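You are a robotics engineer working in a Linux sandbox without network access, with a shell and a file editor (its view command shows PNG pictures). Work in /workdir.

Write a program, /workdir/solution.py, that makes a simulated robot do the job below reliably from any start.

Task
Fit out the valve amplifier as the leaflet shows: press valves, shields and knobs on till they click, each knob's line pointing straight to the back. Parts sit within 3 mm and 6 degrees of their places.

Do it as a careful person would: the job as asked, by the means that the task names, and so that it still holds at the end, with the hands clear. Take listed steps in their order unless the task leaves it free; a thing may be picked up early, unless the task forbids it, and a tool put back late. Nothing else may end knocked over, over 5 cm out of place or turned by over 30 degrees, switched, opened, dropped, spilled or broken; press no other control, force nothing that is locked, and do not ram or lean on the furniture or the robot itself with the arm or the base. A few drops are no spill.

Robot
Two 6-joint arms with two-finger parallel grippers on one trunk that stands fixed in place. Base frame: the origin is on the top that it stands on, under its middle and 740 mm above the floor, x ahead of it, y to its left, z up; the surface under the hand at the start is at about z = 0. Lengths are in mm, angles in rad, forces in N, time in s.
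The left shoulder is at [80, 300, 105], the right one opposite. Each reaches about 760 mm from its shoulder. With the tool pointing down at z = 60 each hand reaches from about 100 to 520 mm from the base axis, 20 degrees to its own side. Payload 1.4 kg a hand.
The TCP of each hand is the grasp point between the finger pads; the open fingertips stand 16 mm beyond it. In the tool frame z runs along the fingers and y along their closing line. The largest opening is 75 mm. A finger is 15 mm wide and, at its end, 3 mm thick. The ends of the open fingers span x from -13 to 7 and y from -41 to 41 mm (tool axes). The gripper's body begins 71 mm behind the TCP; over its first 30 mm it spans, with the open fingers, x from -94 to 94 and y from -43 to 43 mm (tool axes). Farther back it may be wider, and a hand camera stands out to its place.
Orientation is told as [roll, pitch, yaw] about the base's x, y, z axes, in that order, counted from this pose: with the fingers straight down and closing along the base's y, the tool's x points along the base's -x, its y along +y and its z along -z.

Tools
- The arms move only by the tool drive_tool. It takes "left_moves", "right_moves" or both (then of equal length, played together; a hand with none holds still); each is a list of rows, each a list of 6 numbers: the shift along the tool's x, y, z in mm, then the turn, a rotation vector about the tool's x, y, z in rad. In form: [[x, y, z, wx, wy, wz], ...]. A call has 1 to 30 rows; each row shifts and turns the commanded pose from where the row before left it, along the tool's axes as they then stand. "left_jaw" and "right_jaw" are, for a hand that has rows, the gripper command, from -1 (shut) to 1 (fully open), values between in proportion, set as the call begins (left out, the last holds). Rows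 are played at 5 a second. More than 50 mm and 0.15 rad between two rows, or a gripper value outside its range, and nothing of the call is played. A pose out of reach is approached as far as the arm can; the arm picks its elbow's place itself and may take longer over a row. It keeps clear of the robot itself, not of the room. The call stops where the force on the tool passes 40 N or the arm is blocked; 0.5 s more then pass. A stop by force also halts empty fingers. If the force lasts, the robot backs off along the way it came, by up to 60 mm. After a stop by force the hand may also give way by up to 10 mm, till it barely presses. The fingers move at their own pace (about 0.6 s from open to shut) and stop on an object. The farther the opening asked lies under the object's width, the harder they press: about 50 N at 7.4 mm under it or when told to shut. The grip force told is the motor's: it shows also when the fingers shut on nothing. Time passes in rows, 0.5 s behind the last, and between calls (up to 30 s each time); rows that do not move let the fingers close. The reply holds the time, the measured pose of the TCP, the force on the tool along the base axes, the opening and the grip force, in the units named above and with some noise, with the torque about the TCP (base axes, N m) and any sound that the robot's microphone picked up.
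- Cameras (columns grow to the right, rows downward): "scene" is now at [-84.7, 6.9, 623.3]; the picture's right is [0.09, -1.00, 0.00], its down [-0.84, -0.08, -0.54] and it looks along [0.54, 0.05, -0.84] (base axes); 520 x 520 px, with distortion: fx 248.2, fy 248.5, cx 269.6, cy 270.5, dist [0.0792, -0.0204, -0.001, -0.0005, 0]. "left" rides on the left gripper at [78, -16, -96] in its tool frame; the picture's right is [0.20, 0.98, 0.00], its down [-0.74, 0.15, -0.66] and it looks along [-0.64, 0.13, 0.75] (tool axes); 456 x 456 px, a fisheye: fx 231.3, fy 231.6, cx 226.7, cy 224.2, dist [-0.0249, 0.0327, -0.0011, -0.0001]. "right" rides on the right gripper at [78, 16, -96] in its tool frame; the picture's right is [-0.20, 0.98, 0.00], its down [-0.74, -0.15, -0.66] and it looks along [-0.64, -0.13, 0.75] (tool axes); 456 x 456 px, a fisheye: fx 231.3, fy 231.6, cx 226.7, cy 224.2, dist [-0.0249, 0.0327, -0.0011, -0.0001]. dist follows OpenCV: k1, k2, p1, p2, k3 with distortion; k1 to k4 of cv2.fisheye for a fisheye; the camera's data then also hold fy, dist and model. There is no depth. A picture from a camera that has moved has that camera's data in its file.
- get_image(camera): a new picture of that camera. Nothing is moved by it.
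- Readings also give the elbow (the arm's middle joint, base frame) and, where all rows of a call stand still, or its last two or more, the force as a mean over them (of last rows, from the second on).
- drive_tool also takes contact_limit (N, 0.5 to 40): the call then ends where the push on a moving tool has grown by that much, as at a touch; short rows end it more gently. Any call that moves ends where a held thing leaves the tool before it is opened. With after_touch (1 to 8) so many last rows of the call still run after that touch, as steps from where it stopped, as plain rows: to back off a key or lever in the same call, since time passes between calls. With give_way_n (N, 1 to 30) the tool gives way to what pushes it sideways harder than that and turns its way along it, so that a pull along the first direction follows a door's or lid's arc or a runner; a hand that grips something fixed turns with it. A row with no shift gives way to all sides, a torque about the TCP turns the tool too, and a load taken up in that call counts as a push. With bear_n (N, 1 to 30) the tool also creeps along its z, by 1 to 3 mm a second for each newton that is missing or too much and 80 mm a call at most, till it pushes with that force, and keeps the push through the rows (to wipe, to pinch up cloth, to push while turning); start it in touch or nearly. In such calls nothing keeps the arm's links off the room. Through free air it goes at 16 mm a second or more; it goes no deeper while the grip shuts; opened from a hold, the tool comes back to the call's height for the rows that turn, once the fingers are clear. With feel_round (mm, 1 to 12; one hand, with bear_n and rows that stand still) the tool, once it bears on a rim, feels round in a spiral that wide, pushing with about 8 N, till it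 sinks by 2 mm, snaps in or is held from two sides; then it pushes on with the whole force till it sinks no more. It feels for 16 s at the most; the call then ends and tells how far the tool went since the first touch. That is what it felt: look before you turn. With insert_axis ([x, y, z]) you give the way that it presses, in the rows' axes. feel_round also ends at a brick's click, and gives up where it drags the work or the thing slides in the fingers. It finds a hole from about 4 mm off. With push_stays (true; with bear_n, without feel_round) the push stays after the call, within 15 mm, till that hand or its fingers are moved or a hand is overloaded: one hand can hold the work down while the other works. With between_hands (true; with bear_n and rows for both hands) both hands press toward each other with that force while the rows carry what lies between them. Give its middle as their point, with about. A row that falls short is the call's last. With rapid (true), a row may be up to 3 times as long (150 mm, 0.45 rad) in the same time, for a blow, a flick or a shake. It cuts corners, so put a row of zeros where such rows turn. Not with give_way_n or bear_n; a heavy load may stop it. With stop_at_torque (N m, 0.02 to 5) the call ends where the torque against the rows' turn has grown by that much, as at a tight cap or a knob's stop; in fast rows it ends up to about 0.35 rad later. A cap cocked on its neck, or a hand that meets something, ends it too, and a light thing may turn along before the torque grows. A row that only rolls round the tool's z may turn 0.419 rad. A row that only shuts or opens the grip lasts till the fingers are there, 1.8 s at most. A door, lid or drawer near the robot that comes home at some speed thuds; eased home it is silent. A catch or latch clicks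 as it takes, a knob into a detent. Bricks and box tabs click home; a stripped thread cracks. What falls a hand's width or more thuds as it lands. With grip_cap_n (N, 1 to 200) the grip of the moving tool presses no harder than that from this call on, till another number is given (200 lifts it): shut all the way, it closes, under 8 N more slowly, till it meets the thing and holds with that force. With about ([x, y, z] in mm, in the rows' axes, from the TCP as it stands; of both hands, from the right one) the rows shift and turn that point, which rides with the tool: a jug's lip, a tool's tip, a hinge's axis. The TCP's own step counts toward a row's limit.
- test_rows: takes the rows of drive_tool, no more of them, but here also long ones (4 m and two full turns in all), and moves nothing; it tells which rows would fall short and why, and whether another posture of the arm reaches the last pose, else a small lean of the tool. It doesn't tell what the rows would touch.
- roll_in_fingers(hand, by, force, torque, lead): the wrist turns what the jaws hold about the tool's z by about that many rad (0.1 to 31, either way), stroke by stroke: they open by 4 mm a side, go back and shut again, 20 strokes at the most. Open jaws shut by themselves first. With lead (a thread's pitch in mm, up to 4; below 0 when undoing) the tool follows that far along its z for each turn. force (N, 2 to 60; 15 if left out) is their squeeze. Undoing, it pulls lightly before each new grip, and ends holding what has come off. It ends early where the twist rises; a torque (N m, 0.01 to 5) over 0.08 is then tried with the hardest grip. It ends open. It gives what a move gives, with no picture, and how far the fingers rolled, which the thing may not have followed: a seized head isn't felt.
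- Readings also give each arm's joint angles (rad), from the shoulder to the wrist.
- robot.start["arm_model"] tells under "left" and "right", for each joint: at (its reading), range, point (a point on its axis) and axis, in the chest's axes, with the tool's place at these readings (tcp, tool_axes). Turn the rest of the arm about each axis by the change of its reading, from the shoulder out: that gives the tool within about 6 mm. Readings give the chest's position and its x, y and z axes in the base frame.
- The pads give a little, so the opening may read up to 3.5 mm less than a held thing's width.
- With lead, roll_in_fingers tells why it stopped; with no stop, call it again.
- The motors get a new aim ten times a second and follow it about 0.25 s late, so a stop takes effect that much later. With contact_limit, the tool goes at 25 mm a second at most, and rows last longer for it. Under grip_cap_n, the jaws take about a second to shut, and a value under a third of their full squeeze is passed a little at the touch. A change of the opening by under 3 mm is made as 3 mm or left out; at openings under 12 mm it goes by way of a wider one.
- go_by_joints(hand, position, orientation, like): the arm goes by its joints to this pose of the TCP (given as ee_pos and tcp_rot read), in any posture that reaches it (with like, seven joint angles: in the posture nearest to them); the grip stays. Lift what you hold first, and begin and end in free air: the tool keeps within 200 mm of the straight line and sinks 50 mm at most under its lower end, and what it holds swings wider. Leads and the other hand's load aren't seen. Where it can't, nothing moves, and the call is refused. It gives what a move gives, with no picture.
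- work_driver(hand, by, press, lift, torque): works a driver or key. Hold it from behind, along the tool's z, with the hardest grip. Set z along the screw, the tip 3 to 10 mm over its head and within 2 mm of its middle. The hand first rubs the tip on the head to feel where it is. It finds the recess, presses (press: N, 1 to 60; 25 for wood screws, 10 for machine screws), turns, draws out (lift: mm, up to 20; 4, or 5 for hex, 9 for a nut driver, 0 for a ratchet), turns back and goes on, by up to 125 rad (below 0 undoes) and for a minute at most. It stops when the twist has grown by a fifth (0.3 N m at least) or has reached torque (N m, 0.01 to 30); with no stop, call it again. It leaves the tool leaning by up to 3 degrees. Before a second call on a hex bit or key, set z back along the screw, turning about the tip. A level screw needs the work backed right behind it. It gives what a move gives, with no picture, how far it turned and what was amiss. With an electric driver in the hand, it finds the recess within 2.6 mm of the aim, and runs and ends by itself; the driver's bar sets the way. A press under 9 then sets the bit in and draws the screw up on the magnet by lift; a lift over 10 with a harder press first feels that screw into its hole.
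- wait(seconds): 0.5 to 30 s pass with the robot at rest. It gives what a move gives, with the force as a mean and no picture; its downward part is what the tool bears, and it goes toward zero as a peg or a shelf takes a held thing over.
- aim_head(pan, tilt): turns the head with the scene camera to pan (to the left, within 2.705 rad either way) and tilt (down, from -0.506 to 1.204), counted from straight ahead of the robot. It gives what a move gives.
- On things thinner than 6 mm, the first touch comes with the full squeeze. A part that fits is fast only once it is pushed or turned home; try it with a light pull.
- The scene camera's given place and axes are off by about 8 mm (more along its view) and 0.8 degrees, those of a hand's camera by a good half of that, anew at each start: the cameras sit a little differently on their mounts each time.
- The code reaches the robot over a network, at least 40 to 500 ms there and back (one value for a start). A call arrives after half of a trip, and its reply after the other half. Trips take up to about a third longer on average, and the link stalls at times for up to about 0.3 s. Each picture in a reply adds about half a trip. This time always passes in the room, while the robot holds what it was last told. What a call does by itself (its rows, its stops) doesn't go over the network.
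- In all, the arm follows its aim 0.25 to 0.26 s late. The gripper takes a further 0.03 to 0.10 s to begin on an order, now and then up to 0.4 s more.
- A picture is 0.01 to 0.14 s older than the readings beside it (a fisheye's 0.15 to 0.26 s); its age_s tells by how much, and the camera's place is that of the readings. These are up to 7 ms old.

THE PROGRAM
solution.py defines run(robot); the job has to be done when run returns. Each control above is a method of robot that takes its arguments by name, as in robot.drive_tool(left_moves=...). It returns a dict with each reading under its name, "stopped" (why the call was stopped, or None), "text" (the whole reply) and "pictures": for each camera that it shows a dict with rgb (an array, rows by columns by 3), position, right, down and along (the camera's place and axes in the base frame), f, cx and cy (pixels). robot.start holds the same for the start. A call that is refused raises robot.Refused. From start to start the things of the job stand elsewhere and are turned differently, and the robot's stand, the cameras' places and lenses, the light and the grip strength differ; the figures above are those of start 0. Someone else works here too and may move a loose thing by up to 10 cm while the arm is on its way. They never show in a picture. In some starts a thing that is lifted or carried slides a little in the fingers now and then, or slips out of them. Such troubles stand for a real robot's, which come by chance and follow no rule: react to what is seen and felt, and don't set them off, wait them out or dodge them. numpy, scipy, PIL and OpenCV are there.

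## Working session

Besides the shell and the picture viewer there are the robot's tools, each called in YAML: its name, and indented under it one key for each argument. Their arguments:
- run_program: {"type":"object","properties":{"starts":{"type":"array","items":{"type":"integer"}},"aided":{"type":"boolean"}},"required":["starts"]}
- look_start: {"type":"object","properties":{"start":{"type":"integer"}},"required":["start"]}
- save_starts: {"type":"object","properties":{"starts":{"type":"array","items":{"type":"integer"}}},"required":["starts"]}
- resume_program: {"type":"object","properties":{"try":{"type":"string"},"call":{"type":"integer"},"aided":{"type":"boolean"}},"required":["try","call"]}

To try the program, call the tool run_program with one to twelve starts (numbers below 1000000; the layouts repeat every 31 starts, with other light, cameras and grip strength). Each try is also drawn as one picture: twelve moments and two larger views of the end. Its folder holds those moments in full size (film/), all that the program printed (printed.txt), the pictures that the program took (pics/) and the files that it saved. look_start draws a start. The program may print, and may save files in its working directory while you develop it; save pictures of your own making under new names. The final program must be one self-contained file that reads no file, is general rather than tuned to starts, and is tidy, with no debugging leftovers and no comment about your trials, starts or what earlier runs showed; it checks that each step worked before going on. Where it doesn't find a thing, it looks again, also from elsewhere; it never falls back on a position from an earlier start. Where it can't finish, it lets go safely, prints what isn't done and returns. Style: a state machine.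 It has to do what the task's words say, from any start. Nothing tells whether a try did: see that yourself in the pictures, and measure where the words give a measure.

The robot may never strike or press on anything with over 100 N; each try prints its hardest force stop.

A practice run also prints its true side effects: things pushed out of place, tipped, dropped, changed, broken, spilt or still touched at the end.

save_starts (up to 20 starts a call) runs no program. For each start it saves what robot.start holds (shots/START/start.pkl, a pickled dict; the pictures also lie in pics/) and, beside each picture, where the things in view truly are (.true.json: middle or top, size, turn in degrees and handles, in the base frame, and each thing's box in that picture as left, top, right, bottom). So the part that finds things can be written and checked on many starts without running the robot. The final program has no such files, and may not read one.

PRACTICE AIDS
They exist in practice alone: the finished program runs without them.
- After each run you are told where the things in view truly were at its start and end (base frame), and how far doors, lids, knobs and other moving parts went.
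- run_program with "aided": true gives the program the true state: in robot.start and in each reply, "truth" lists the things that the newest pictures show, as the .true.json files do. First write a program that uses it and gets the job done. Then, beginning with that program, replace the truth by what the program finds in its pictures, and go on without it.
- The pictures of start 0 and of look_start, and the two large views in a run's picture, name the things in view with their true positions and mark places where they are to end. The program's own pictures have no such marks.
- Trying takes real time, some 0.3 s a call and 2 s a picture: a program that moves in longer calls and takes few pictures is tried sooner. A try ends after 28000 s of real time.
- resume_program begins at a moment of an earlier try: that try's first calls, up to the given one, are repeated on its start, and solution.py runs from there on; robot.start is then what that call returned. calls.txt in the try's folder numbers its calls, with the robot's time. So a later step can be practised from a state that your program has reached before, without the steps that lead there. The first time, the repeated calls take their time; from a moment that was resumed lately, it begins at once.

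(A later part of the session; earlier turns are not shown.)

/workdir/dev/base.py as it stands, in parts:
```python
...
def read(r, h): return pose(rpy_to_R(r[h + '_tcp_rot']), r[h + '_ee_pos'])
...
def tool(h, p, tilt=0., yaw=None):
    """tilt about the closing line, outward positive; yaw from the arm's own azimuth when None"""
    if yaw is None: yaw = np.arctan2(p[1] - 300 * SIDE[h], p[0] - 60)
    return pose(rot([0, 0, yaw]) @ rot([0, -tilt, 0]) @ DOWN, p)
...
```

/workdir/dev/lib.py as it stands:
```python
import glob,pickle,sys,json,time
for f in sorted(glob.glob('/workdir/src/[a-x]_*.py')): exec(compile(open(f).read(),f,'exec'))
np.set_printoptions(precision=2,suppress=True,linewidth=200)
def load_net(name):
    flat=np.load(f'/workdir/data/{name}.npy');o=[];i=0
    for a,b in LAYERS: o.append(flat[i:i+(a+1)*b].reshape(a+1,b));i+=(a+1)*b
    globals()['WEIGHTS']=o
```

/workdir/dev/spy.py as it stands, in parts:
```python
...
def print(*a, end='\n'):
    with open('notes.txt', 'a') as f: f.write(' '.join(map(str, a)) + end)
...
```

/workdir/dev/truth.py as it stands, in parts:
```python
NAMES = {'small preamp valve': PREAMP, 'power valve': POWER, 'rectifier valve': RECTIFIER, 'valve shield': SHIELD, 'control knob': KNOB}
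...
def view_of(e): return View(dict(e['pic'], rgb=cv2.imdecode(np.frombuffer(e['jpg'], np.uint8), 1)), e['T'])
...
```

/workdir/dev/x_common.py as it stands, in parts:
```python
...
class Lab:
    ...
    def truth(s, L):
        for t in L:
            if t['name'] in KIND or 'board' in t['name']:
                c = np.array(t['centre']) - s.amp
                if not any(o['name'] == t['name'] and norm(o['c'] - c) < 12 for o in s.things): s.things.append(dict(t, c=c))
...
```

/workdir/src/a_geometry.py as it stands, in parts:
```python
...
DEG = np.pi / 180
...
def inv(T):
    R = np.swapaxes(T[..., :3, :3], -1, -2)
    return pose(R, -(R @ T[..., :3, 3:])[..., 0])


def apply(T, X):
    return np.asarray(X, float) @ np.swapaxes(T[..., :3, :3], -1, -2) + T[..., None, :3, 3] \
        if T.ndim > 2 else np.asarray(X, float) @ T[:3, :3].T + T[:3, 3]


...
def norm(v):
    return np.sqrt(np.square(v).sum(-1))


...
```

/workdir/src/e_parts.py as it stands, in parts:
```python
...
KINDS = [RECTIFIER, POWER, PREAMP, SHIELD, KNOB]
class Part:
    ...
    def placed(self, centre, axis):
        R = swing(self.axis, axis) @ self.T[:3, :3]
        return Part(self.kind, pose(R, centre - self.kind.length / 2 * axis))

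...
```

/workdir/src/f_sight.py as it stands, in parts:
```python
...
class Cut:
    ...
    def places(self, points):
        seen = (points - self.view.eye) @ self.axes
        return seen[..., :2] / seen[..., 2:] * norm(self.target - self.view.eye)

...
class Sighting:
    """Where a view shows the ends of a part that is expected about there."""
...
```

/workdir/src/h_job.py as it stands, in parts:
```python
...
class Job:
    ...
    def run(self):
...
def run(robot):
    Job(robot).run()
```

View /tmp/a.png

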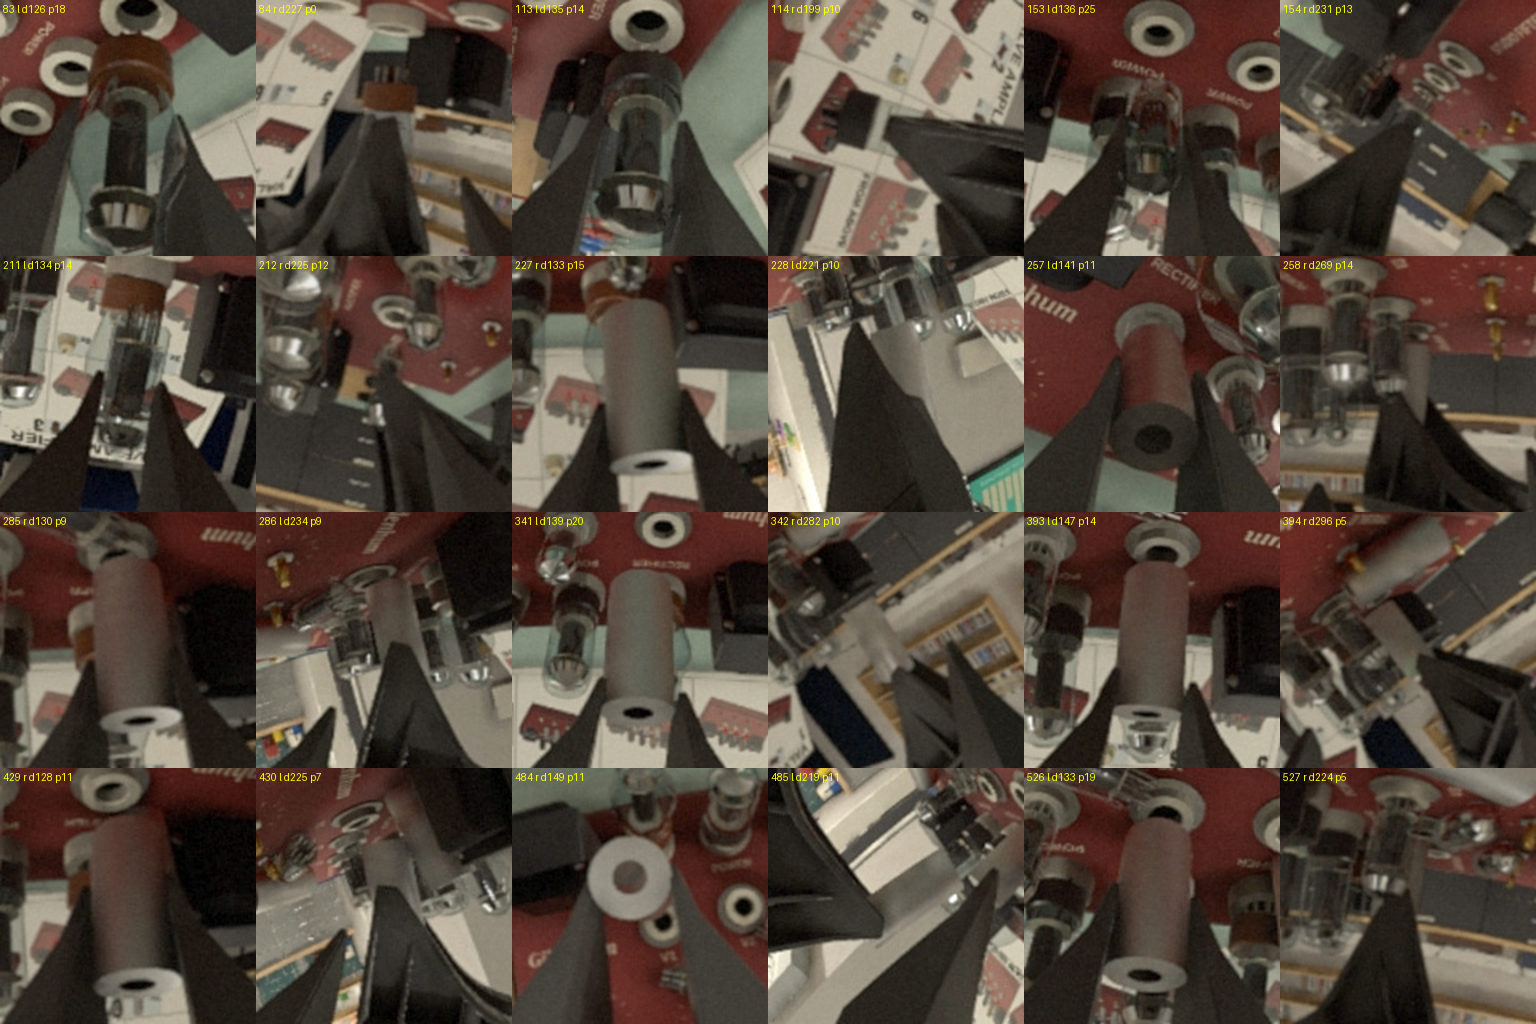

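```bash
cd /workdir; cat > dev/t_held.py <<'E'
import os;os.environ['OPENBLAS_NUM_THREADS']='1'
exec(open('dev/lib.py').read()); exec(open('dev/truth.py').read());load_net(sys.argv[1])
L=pickle.load(open(sys.argv[2],'rb'));R={}
for i,e in enumerate(L):
    if e['tag'] not in('align',) or not e['held']: continue
    k=next(k for k in KINDS if k.name==e['held'][0]);own=e['cam']==e['held'][2];tool=e['tool'] if own else e['held'][3];p=Part(k,tool@e['held'][1])
    ts=[t for t in e['truth'] if NAMES.get(t['name']) is k and norm(t['centre']-e['amp']-p.centre)<14]
    if not ts: R.setdefault((k.name,own,'unlisted'),[]).append([0]*6);continue
    t=ts[0];c=t['centre']-e['amp'];v=view_of(e);v.doubt=.3
    a=np.linspace(-np.pi,np.pi,1441);A=np.stack([np.sin(a),0*a,np.cos(a)],1)@tool[:3,:3].T;tl=np.arccos(A[:,2])/DEG;m=tl.argmin();best=None
    for s in(1,-1):
        idx=(m+s*np.arange(300))%1440;j=idx[np.abs(tl[idx]-t['tilt']).argmin()];q=p.placed(c,A[j]);S=Sighting(v,q);d=S.ends-S.cut.places(q.ends)
        if best is None or np.square(d).sum()<best[0]: best=(np.square(d).sum(),d,S.share)
    y=apply(inv(tool),c)[1]
    R.setdefault((k.name,own,'p8' if e['patches']>=8 else 'few'),[]).append([*best[1].ravel(),best[2],y])
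for key in sorted(R):
    a=np.array(R[key]);print(key,len(a),'med',np.median(a,0),'mabs',np.median(np.abs(a[:,:4]),0),'p90',np.percentile(np.abs(a[:,:4]),90,axis=0))
tr=[(round(e['time']),t['name'][:6],t['centre']-e['amp'],t['tilt']) for e in L[100:300:12] for t in e['truth'] if t['name'] in('power valve','small preamp valve') and abs(t['centre'][1]-e['amp'][1])<70]
print([(a,b,int(c[1]),int(c[2]),d) for a,b,c,d in tr])
print(L[200]['truth'][:3])
E
python3 dev/t_held.py net0 data/020_start44.pkl
```

```text
('knob', False, 'few') 225 med [ 0.49  6.65  1.18 -6.32  0.34  0.34] mabs [0.88 6.65 1.25 6.32] p90 [ 1.81  8.46  2.49 11.81]
('knob', False, 'p8') 100 med [ 0.04  3.6  -0.16 -8.08  0.33  0.41] mabs [1.07 3.6  0.94 8.08] p90 [ 2.74  6.06  2.87 17.78]
('knob', True, 'p8') 376 med [-0.52 -0.66 -0.21 -1.27  1.    0.35] mabs [0.52 1.13 0.33 1.38] p90 [1.06 2.23 0.96 2.49]
('power valve', False, 'p8') 8 med [-0.08  0.05  0.82 -2.34  0.59  0.23] mabs [0.21 0.61 0.92 2.34] p90 [0.78 0.96 1.77 3.62]
('power valve', True, 'p8') 8 med [-0.46  0.92 -0.01  0.15  0.88  0.23] mabs [0.47 0.92 0.22 0.6 ] p90 [0.66 1.51 0.51 1.19]
('preamp valve', False, 'p8') 17 med [-1.26 -0.24  5.1  -2.88  0.54  0.49] mabs [1.26 0.95 5.11 2.88] p90 [3.23 1.54 7.27 6.11]
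('preamp valve', True, 'p8') 17 med [-1.14  0.35  0.17 -0.41  0.95  0.53] mabs [1.25 0.94 0.64 0.64] p90 [1.95 2.55 1.38 1.34]
('rectifier', False, 'few') 7 med [ 2.67 -4.31  1.3  -3.68  0.44  0.48] mabs [2.67 4.31 1.3  3.68] p90 [3.22 6.41 1.88 4.53]
('rectifier', True, 'p8') 7 med [0.23 0.22 0.08 0.49 0.86 0.48] mabs [0.43 0.24 0.31 0.49] p90 [0.66 0.9  0.77 0.92]
('shield', False, 'few') 179 med [-1.28 -1.51 -0.05 -1.06  0.28  0.38] mabs [1.8  2.42 0.9  1.86] p90 [3.34 6.51 3.05 4.82]
('shield', False, 'p8') 89 med [ 0.23  0.59 -1.27 -0.44  0.44  0.13] mabs [1.68 1.68 2.02 3.45] p90 [3.42 8.04 4.5  9.11]
('shield', False, 'unlisted') 1 med [0. 0. 0. 0. 0. 0.] mabs [0. 0. 0. 0.] p90 [0. 0. 0. 0.]
('shield', True, 'few') 5 med [ 0.18  1.38  1.2  -0.83  0.89  0.28] mabs [0.83 2.15 1.2  0.83] p90 [1.63 2.67 1.92 1.32]
('shield', True, 'p8') 263 med [ 0.46  0.95 -0.88  0.96  0.86  0.28] mabs [0.66 1.12 1.13 1.28] p90 [1.84 3.14 2.31 2.57]
('shield', True, 'unlisted') 1 med [0. 0. 0. 0. 0. 0.] mabs [0. 0. 0. 0.] p90 [0. 0. 0. 0.]
[(854, 'power ', -55, 98, 1), (895, 'power ', 1, 115, 5), (895, 'power ', -55, 98, 1), (956, 'power ', 2, 98, 4), (956, 'power ', -55, 98, 1), (1028, 'small ', -56, 98, 4), (1028, 'power ', 2, 98, 3), (1028, 'power ', -55, 98, 1), (1104, 'small ', 1, 112, 11), (1104, 'small ', -55, 84, 2), (1104, 'power ', 2, 98, 3), (1104, 'power ', -55, 98, 1), (1146, 'small ', 0, 90, 10), (1146, 'small ', -55, 84, 2), (1146, 'power ', 2, 98, 3), (1146, 'power ', -55, 98, 1), (1181, 'small ', 0, 99, 10), (1181, 'small ', -55, 84, 2), (1181, 'power ', 2, 98, 3), (1181, 'power ', -55, 98, 1), (1268, 'small ', 1, 85, 6), (1268, 'small ', -55, 84, 1), (1268, 'power ', 2, 98, 3), (1268, 'power ', -55, 98, 1), (1310, 'small ', 55, 84, 1), (1310, 'small ', 1, 85, 5), (1310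, 'small ', -55, 84, 1), (1310, 'power ', 2, 98, 3), (1310, 'power ', -55, 98, 1), (1408, 'small ', 55, 87, 6), (1408, 'small ', 1, 85, 5), (1408, 'small ', -55, 84, 1), (1408, 'power ', 2, 98, 3), (1408, 'power ', -55, 98, 1), (1500, 'small ', 1, 85, 5), (1500, 'small ', -55, 84, 1), (1500, 'power ', 2, 98, 2), (1500, 'power ', -55, 98, 0), (1586, 'small ', 56, 86, 2), (1586, 'small ', 1, 85, 5), (1586, 'small ', -55, 84, 1), (1586, 'power ', 2, 98, 2), (1586, 'power ', -55, 98, 0), (1699, 'small ', 52, 86, 18), (1699, 'small ', 0, 85, 4), (1699, 'small ', -55, 84, 1), (1699, 'power ', 1, 98, 2), (1699, 'power ', -55, 98, 0), (1783, 'small ', 0, 85, 4), (1783, 'small ', -55, 84, 1), (1783, 'power ', 1, 98, 2), (1783, 'power ', -55, 98, 0), (1836, 'small ', 30, 64, 89), (1836, 'small ', 0, 85, 4), (1836, 'small ', -55, 84, 1), (1836, 'power ', 1, 98, 2), (1836, 'power ', -55, 98, 0)]
[{'name': 'small preamp valve', 'centre': [139.0, 398.0, 10.0], 'size': [21.0, 21.0, 58.0], 'yaw': -13.0, 'tilt': 91, 'foot_top_z': [-4.0, 24.0]}, {'name': 'small preamp valve', 'centre': [282.0, 51.0, 88.0], 'size': [21.0, 21.0, 58.0], 'yaw': -129.0, 'tilt': 6, 'foot_top_z': [58.0, 118.0]}, {'name': 'small preamp valve', 'centre': [284.0, -5.0, 84.0], 'size': [21.0, 21.0, 58.0], 'yaw': -90.0, 'tilt': 2, 'foot_top_z': [55.0, 114.0]}]
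```

```bash
cd /workdir; /usr/bin/time -v python3 dev/t_find.py net0 data/020_start41.pkl 2>&1 | grep -E "Maximum res|Elapsed|finds|Error|error" ; python3 - <<'E'
import resource,subprocess,time
t=time.time();print(subprocess.run('python3 dev/t_find.py net0 data/020_start41.pkl',shell=True,capture_output=True,text=True));print(resource.getrusage(resource.RUSAGE_CHILDREN).ru_maxrss/1e3,'MB',time.time()-t)
E
```

```text
CompletedProcess(args='python3 dev/t_find.py net0 data/020_start41.pkl', returncode=-9, stdout='', stderr='')
3880.456 MB 37.404457569122314
```

```bash
cd /workdir; cat dev/x4.py | cut -c1-330; for s in 0 17 26; do echo "--- $s"; cut -c1-260 runs/019_start$s/notes.txt | head -32; done
```

```text
import pickle, time, traceback
np.set_printoptions(precision=1, suppress=True, linewidth=200)
NOTES = []
def print(*a, end='\n'):
    with open('notes.txt', 'a') as f: f.write(' '.join(map(str, a)) + end)
class Data(Job):
    def start(s):
        r = s.robot; p = r.start['pictures']['scene']; world = locate_amplifier(View(p, given_pose(p)))
        s.amp = np.round((world[:3, 3] - [35, 0, 0]) / 50) * 50 + [35, 0, 0]; s.file = open('log.pkl', 'wb'); s.tag = 'cal'; s.known = []; s.seen = {}
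        s.rng = np.random.default_rng(int(abs(p['position'][0]) * 1000))
        s.arms = [Arm(r, h, world) for h in SIDE]; get = r.get_image
        def spy(camera): s.last = get(camera=camera); return s.last
        r.get_image = spy
        for a in s.arms:
            def look(pushing=False, a=a, f=a.look):
                v = f(pushing); s.log(v, pushing); return v
            a.look = look
        s.fixed = AMPLIFIER + [LEAFLET, Rod(apply(inv(world), [-15, 0, 0]), apply(inv(world), [-85, 0, 620]), 45)]
        s.boards = [block([-85, 195, 0], [85, 395, 96]), block([-90, -400, 0], [90, -195, 72])]
        s.park(*s.arms); return s.calibrate
    def log(s, v, pushing):
        for t in s.last['truth']:
            if 'board' in t['name']: s.seen[t['name']] = t
            elif t['name'] in NAMES and s.tag in ('cal', 'survey') and not any(o['name'] == t['name'] and norm(np.subtract(o['centre'], t['centre'])) < 12 for o in s.known): s.known.append(t)
        pickle.dump(dict(pic=s.last['pictures'][v.arm.name], T=v.T, tool=v.tool, cam=v.arm.name, tag=s.tag, truth=s.last['truth'], patches=v.patches, amp=s.amp, q=v.arm.q, slack=v.arm.slack, pushing=pushing, time=v.arm.reply['time_s'], opening=v.arm.opening,
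            held=(s.held.kind.name, s.held.T, s.plan.arm.name, s.plan.arm.T) if s.held else None), s.file); s.file.flush()
    def survey(s):
        s.tag = 'survey'
        for a in s.arms:
            for x, y in ((-140, 90), (-140, 230), (-130, 380), (-10, 390), (-10, 260), (130, 260), (130, 390)):
                s.views_of(a, [[x, y * a.side, 110 if abs(x) < 50 else 30]], 1, distance=(130, 170) if abs(x) < 50 else (190, 260), steepness=.7)
            s.park(a)
        s.boards = [o for n, t in s.seen.items() for o in board_solids(pose(turn(2, (t['yaw'] + 90) * DEG), (t['centre'] - s.amp) * [1, 1, 0]), 'valve' in n)]
        s.loose = [rough_part(t, s.amp) for t in s.known]; s.tag = 'inspect'
        for a in s.arms:
            for p in s.loose:
                if p.centre[1] * a.side > 0: s.views_of(a, [p.centre], 5 if p.tilt > .1 else 1, but=p, distance=(120, 200), steepness=.3)
            s.park(a)
        return s.choose
    def truth_of(s, kind, near):
        L = [t for t in s.last['truth'] if NAMES.get(t['name']) is kind]
        return min(L, key=lambda t: norm(t['centre'] - s.amp - near)) if L else dict(centre=near + s.amp, tilt=-1, yaw=0)
    def check_place(s, part):
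        s.tag = 'pre'; s.plan.arm.look(); t = s.truth_of(part.kind, part.centre)
        if norm(t['centre'] - s.amp - part.centre) > 3:
            print('MOVED', part.centre, t); part.T = rough_part(t, s.amp).T; raise Setback('moved')
    def measure_held(s, watcher=None, pushing=False):
        a = s.plan.arm; s.tag = 'held'; v = a.look(pushing); now = Part(s.held.kind, v.tool @ s.held.T); t = s.truth_of(now.kind, now.centre); d = t['centre'] - s.amp - now.centre
        if watcher: s.tag = 'watch'; watcher.look()
        if norm(d) > 1.8 or abs(t['tilt'] - now.tilt / DEG) > 2.5:
            if norm(d) > 3.5 or abs(t['tilt'] - now.tilt / DEG) > 3.5: print(' {slid', d @ v.tool[:3, :3], d, t['tilt'], round(now.tilt / DEG), v.patches, a.opening, round(a.reply['time_s'] - s.t0), end='}')
            if not pushing: s.held.T = moved(s.held.T, d @ v.tool[:3, :3])
        return now.ends[0] + d
    def foot_height(s):
        f = s.measure_held(s.watcher, True) - s.plan.seat.ends[0] - s.held.kind.entry * EZ; print(' foot', f, end=''); return f[2] + s.plan.seat.ends[0, 2] + s.held.kind.entry
    def choose(s):
        print(); s.tag = 'after'
        if s.plan:
            s.plan.arm.look(); t = s.truth_of(s.plan.part.kind, s.plan.seat.centre); print('  ->', t['centre'] - s.amp - s.plan.seat.centre, t['tilt'], t['yaw'])
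            s.views_of(s.plan.arm, [s.plan.seat.centre], 1, but=s.plan.seat, steepness=.3)
        s.park(*s.arms)
        for step in STEPS:
            for seat in step:
                if len(s.fitted) + len(s.skip) >= 13 or seat in s.fitted or seat in s.skip or seat.kind is SHIELD and not any(f.kind is PREAMP and norm(f.centre - seat.centre) < 9 for f in s.fitted): continue
                for p in s.loose:
                    if p.kind is seat.kind and p.tilt < .05:
                        base = p.kind.costs; p.kind.costs = base * .3 + s.rng.uniform(0, 3, len(base)) + np.abs(p.kind.tilts - s.rng.uniform(0, 1.1)) * 5
                        s.plan = Planner(s.arms, lambda a: [o.solid() for o in s.loose + s.fitted if o is not p and norm(o.centre - seat.centre) > 9] + s.fixed + s.boards + s.other(a).solids(), p, seat, s.rng).direct(); p.kind.costs = base
                        if s.plan.score > -5:
                            g = s.plan.grasp; s.t0 = s.arms[0].reply['time_s']
                            print(p.kind.name, s.plan.arm.name, 'phi', round(np.arctan2(-g[2, 0], -g[2, 2]) / DEG), 'foot', inv(g)[:3, 3], 'q', s.plan.arm.readings_for(s.plan.goal_tool)[3:], end=' '); return s.pick
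                s.skip.append(seat)
def run(robot):
    s = Data(robot); s.skip = []; state = s.start; push = Arm.push
    def spy(a, T, p, f):
        s.f = f; push(a, T, p, f)
        if a.clicked: print(' SNAP', f, 'w', a.opening, end='')
    Arm.push = spy; fails = 0
    while state and fails < 5:
        try: state = state()
        except Setback as e:
            print('\nSETBACK', state.__name__, e, getattr(s, 'f', 0)); fails += 1
            try:
                if s.plan:
                    if s.held: s.skip.append(s.plan.seat); s.plan.arm.relax()
                    s.let_go()
            except Setback as e: print(e)
            state = s.choose if s.loose else None
        except Exception: print(traceback.format_exc()); break
--- 0

rectifier left phi 30 foot [26.   0.  50.2] q [ 1.1 -0.4  1. ]  foot [ 1.   0.3 -6. ] SNAP 23.5 w 36.0
  -> [1. 0. 0.] 1 121.0
power valve left phi 30 foot [21.  -0.  41.6] q [ 0.8 -0.2  0.4]  foot [-0.2  0.2 -6. ] SNAP 23.5 w 27.5
  -> [0. 0. 0.] 0 -80.0
power valve left phi 23 foot [22.3 -0.  67. ] q [ 1.2 -0.3  0.9]  foot [-0.1  0.2 -6. ] SNAP 20.0 w 27.5
  -> [0. 0. 0.] 0 -180.0
preamp valve left phi -7 foot [-6.7 -0.  33.8] q [1.2 0.1 1.9]  foot [-0.1  0.1 -3.5] SNAP 16.5 w 19.7
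  -> [0. 0. 0.] 0 100.0
preamp valve left phi 38 foot [14.  -0.  28.2] q [ 0.8  0.5 -0.9]  foot [-0.  -0.1 -2.5] SNAP 20.0 w 19.7
  -> [0. 0. 0.] 1 -20.0
preamp valve left phi -7 foot [-7.7  0.  46.7] q [1.2 0.1 1.9]  foot [-0.2  0.1 -3.5] SNAP 16.5 w 19.7
  -> [0. 0. 0.] 0 80.0
knob right phi 23 foot [ 2.2 -0.  23.5] q [ 1.1 -0.2  0.5]  foot [ 0.1 -0.1 -1. ] foot [ 0.1 -0.1 -4. ] SNAP 14.5 w 20.1
  -> [0. 0. 0.] 0 -90.0
knob right phi 23 foot [ 2.9 -0.  25.3] q [ 1.2 -0.3  1.1]  foot [ 0.1 -0.1 -3. ] SNAP 14.5 w 20.1
  -> [0. 0. 0.] 0 -90.0
knob right phi 52 foot [ 9.3 -0.  20.4] q [ 0.  -0.2  0.1]  foot [ 0.1 -0.  -4. ]
SETBACK press the right arm was stopped: out of reach 18.0
the right arm was stopped: stopped in row 6 (right hand): the arm was blocked; the commanded pose is now the measured one

  -> [0. 0. 0.] 1 -91.0

SETBACK choose the right arm was stopped: stopped in row 11 (right hand): the held thing left the tool; the commanded pose is now the measured one 18.0

  -> [0. 0. 0.] 0 -91.0
--- 17

rectifier left phi 45 foot [33.8 -0.  36.8] q [ 0.5 -0.6  0.7]  foot [-0.9  1.2 -6. ] SNAP 23.5 w 35.1
  -> [-1.  1.  0.] 2 -110.0
power valve left phi 38 foot [37.2 -0.  52.4] q [ 1.2 -0.6  1.1]  foot [ 0.4  0.5 -6. ] SNAP 23.5 w 27.4
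  -> [-1.  0.  0.] 1 150.0
power valve left phi 23 foot [18.4 -0.  51.7] q [ 1.1 -0.3  1. ]  foot [-1.1  0.4 -6. ]
SETBACK press the left arm was stopped: stopped in row 3 (left hand): the force on the tool passed its limit at 40 N (the readings are from after the stop); the commanded pose is now the measured one 23.5

  -> [0. 0. 0.] 1 160.0
preamp valve left phi 60 foot [28.2 -0.  29. ] q [ 0.8  1.  -1.3]  {slid [-5.7  1.5 -0.3] [2.8 1.6 4.9] 1 1 0 19.6 105} foot [-0.7  1.  -3.5] SNAP 16.5 w 19.6
  -> [0. 0. 0.] 1 -89.0
shield right phi -7 foot [-7.2 -0.  42.7] q [ 1.1 -0.1 -1.9] 
SETBACK press the right arm was stopped: out of reach 21.5
the right arm was stopped: out of reach

  -> [-2. -3.  7.] 3 76.0
knob right phi 7 foot [-1.2  0.  24.4] q [ 1.2 -0.1  0.7] MOVED [ -23. -272.   18.] {'name': 'control knob', 'centre': [288.0, -302.0, 18.0], 'size': [27.0, 27.0, 18.0], 'yaw': 179.0, 'tilt': 0, 'foot_top_z': [9.0, 27.0]}

SETBACK pick moved 21.5

  -> [  63. -357.  -48.] 0 179.0
knob right phi 7 foot [-1.   0.  26.4] q [ 1.2  0.1 -0.9]  {slid [-4.4  0.2  0.7] [ 3.8  2.3 -0.1] 1 0 6 19.4 37} {slid [-6.9  4.9 -0.6] [-7.6  3.4 -1.4] 16 20 0 19.4 75} {slid [ 6.7 -6.   1.2] [ 6.1 -1.2 -6.6] 38 35 10 19.4 100} foot [-0.2  1.   0. ] foot [-0
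  -> [1. 0. 0.] 0 -83.0
knob right phi 30 foot [ 3.7 -0.  22.7] q [ 0.5  0.  -0. ] 
SETBACK pick the fingers closed to 0 mm on the knob 14.5

  -> [ 1. 70.  0.] 0 -83.0
knob right phi 23 foot [ 2.2 -0.  23.5] q [ 0.7 -0.1  0.4] 
SETBACK pick the fingers closed to 0 mm on the knob 14.5
--- 26

rectifier left phi 30 foot [26.   0.  50.2] q [ 1.1 -0.5  1.2]  foot [-0.   0.2 -6. ] SNAP 20.0 w 36.0
  -> [0. 0. 0.] 0 90.0
power valve left phi 30 foot [30.  -0.  57.2] q [ 0.9 -0.1  0.3]  foot [ 0.3  0.3 -6. ] SNAP 20.0 w 27.6
  -> [0. 0. 0.] 0 -170.0
power valve left phi 15 foot [ 9.4 -0.  46.4] q [ 1.2 -0.1  0.3]  foot [-0.   0.2 -6. ] SNAP 20.0 w 27.6
  -> [0. 0. 0.] 0 -170.0
preamp valve left phi 52 foot [31.9 -0.  26.8] q [0. 0. 0.]  foot [ 0.1  0.1 -3.5] SNAP 16.5 w 19.5
  -> [0. 0. 0.] 0 -160.0
preamp valve left phi 38 foot [14.  -0.  22.2] q [ 1.   0.6 -1.3]  foot [-0.   0.1 -3.5] SNAP 16.5 w 19.5
  -> [0. 0. 0.] 0 -89.0
knob right phi 38 foot [ 6.4 -0.  23.3] q [ 0.5 -0.3  0.4] 
SETBACK pick there is no clear way for the right arm 16.5

  -> [  30. -331.  -48.] 0 -90.0
knob right phi 7 foot [-1.2 -0.  24.4] q [ 1.2 -0.1  1.9]  foot [-0.1 -0.1 -6. ] SNAP 18.0 w 19.8
  -> [0. 0. 0.] 0 -91.0
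knob right phi -7 foot [-4.8  0.  24.4] q [ 1.2 -0.1 -0.8]  foot [-0.1  1.9  0. ] foot [-0.1  1.9  0. ] foot [1.  0.9 0. ] foot [-0.1 -0.3 -8. ] SNAP 18.0 w 19.8
  -> [0. 0. 0.] 0 -89.0
knob right phi 30 foot [ 4.7 -0.  24.4] q [ 1.2 -0.5  1.6]  foot [-0.1 -0.3 -7. ] SNAP 18.0 w 19.5
  -> [0. 0. 0.] 0 -90.0
knob right phi 7 foot [-1.5  0.  22.4] q [ 1.2  0.1 -1.1]  foot [-0.2 -1.2  0. ] foot [-0.3 -0.3 -7. ] SNAP 21.5 w 19.8
  -> [0. 0. 0.] 0 -90.0
```

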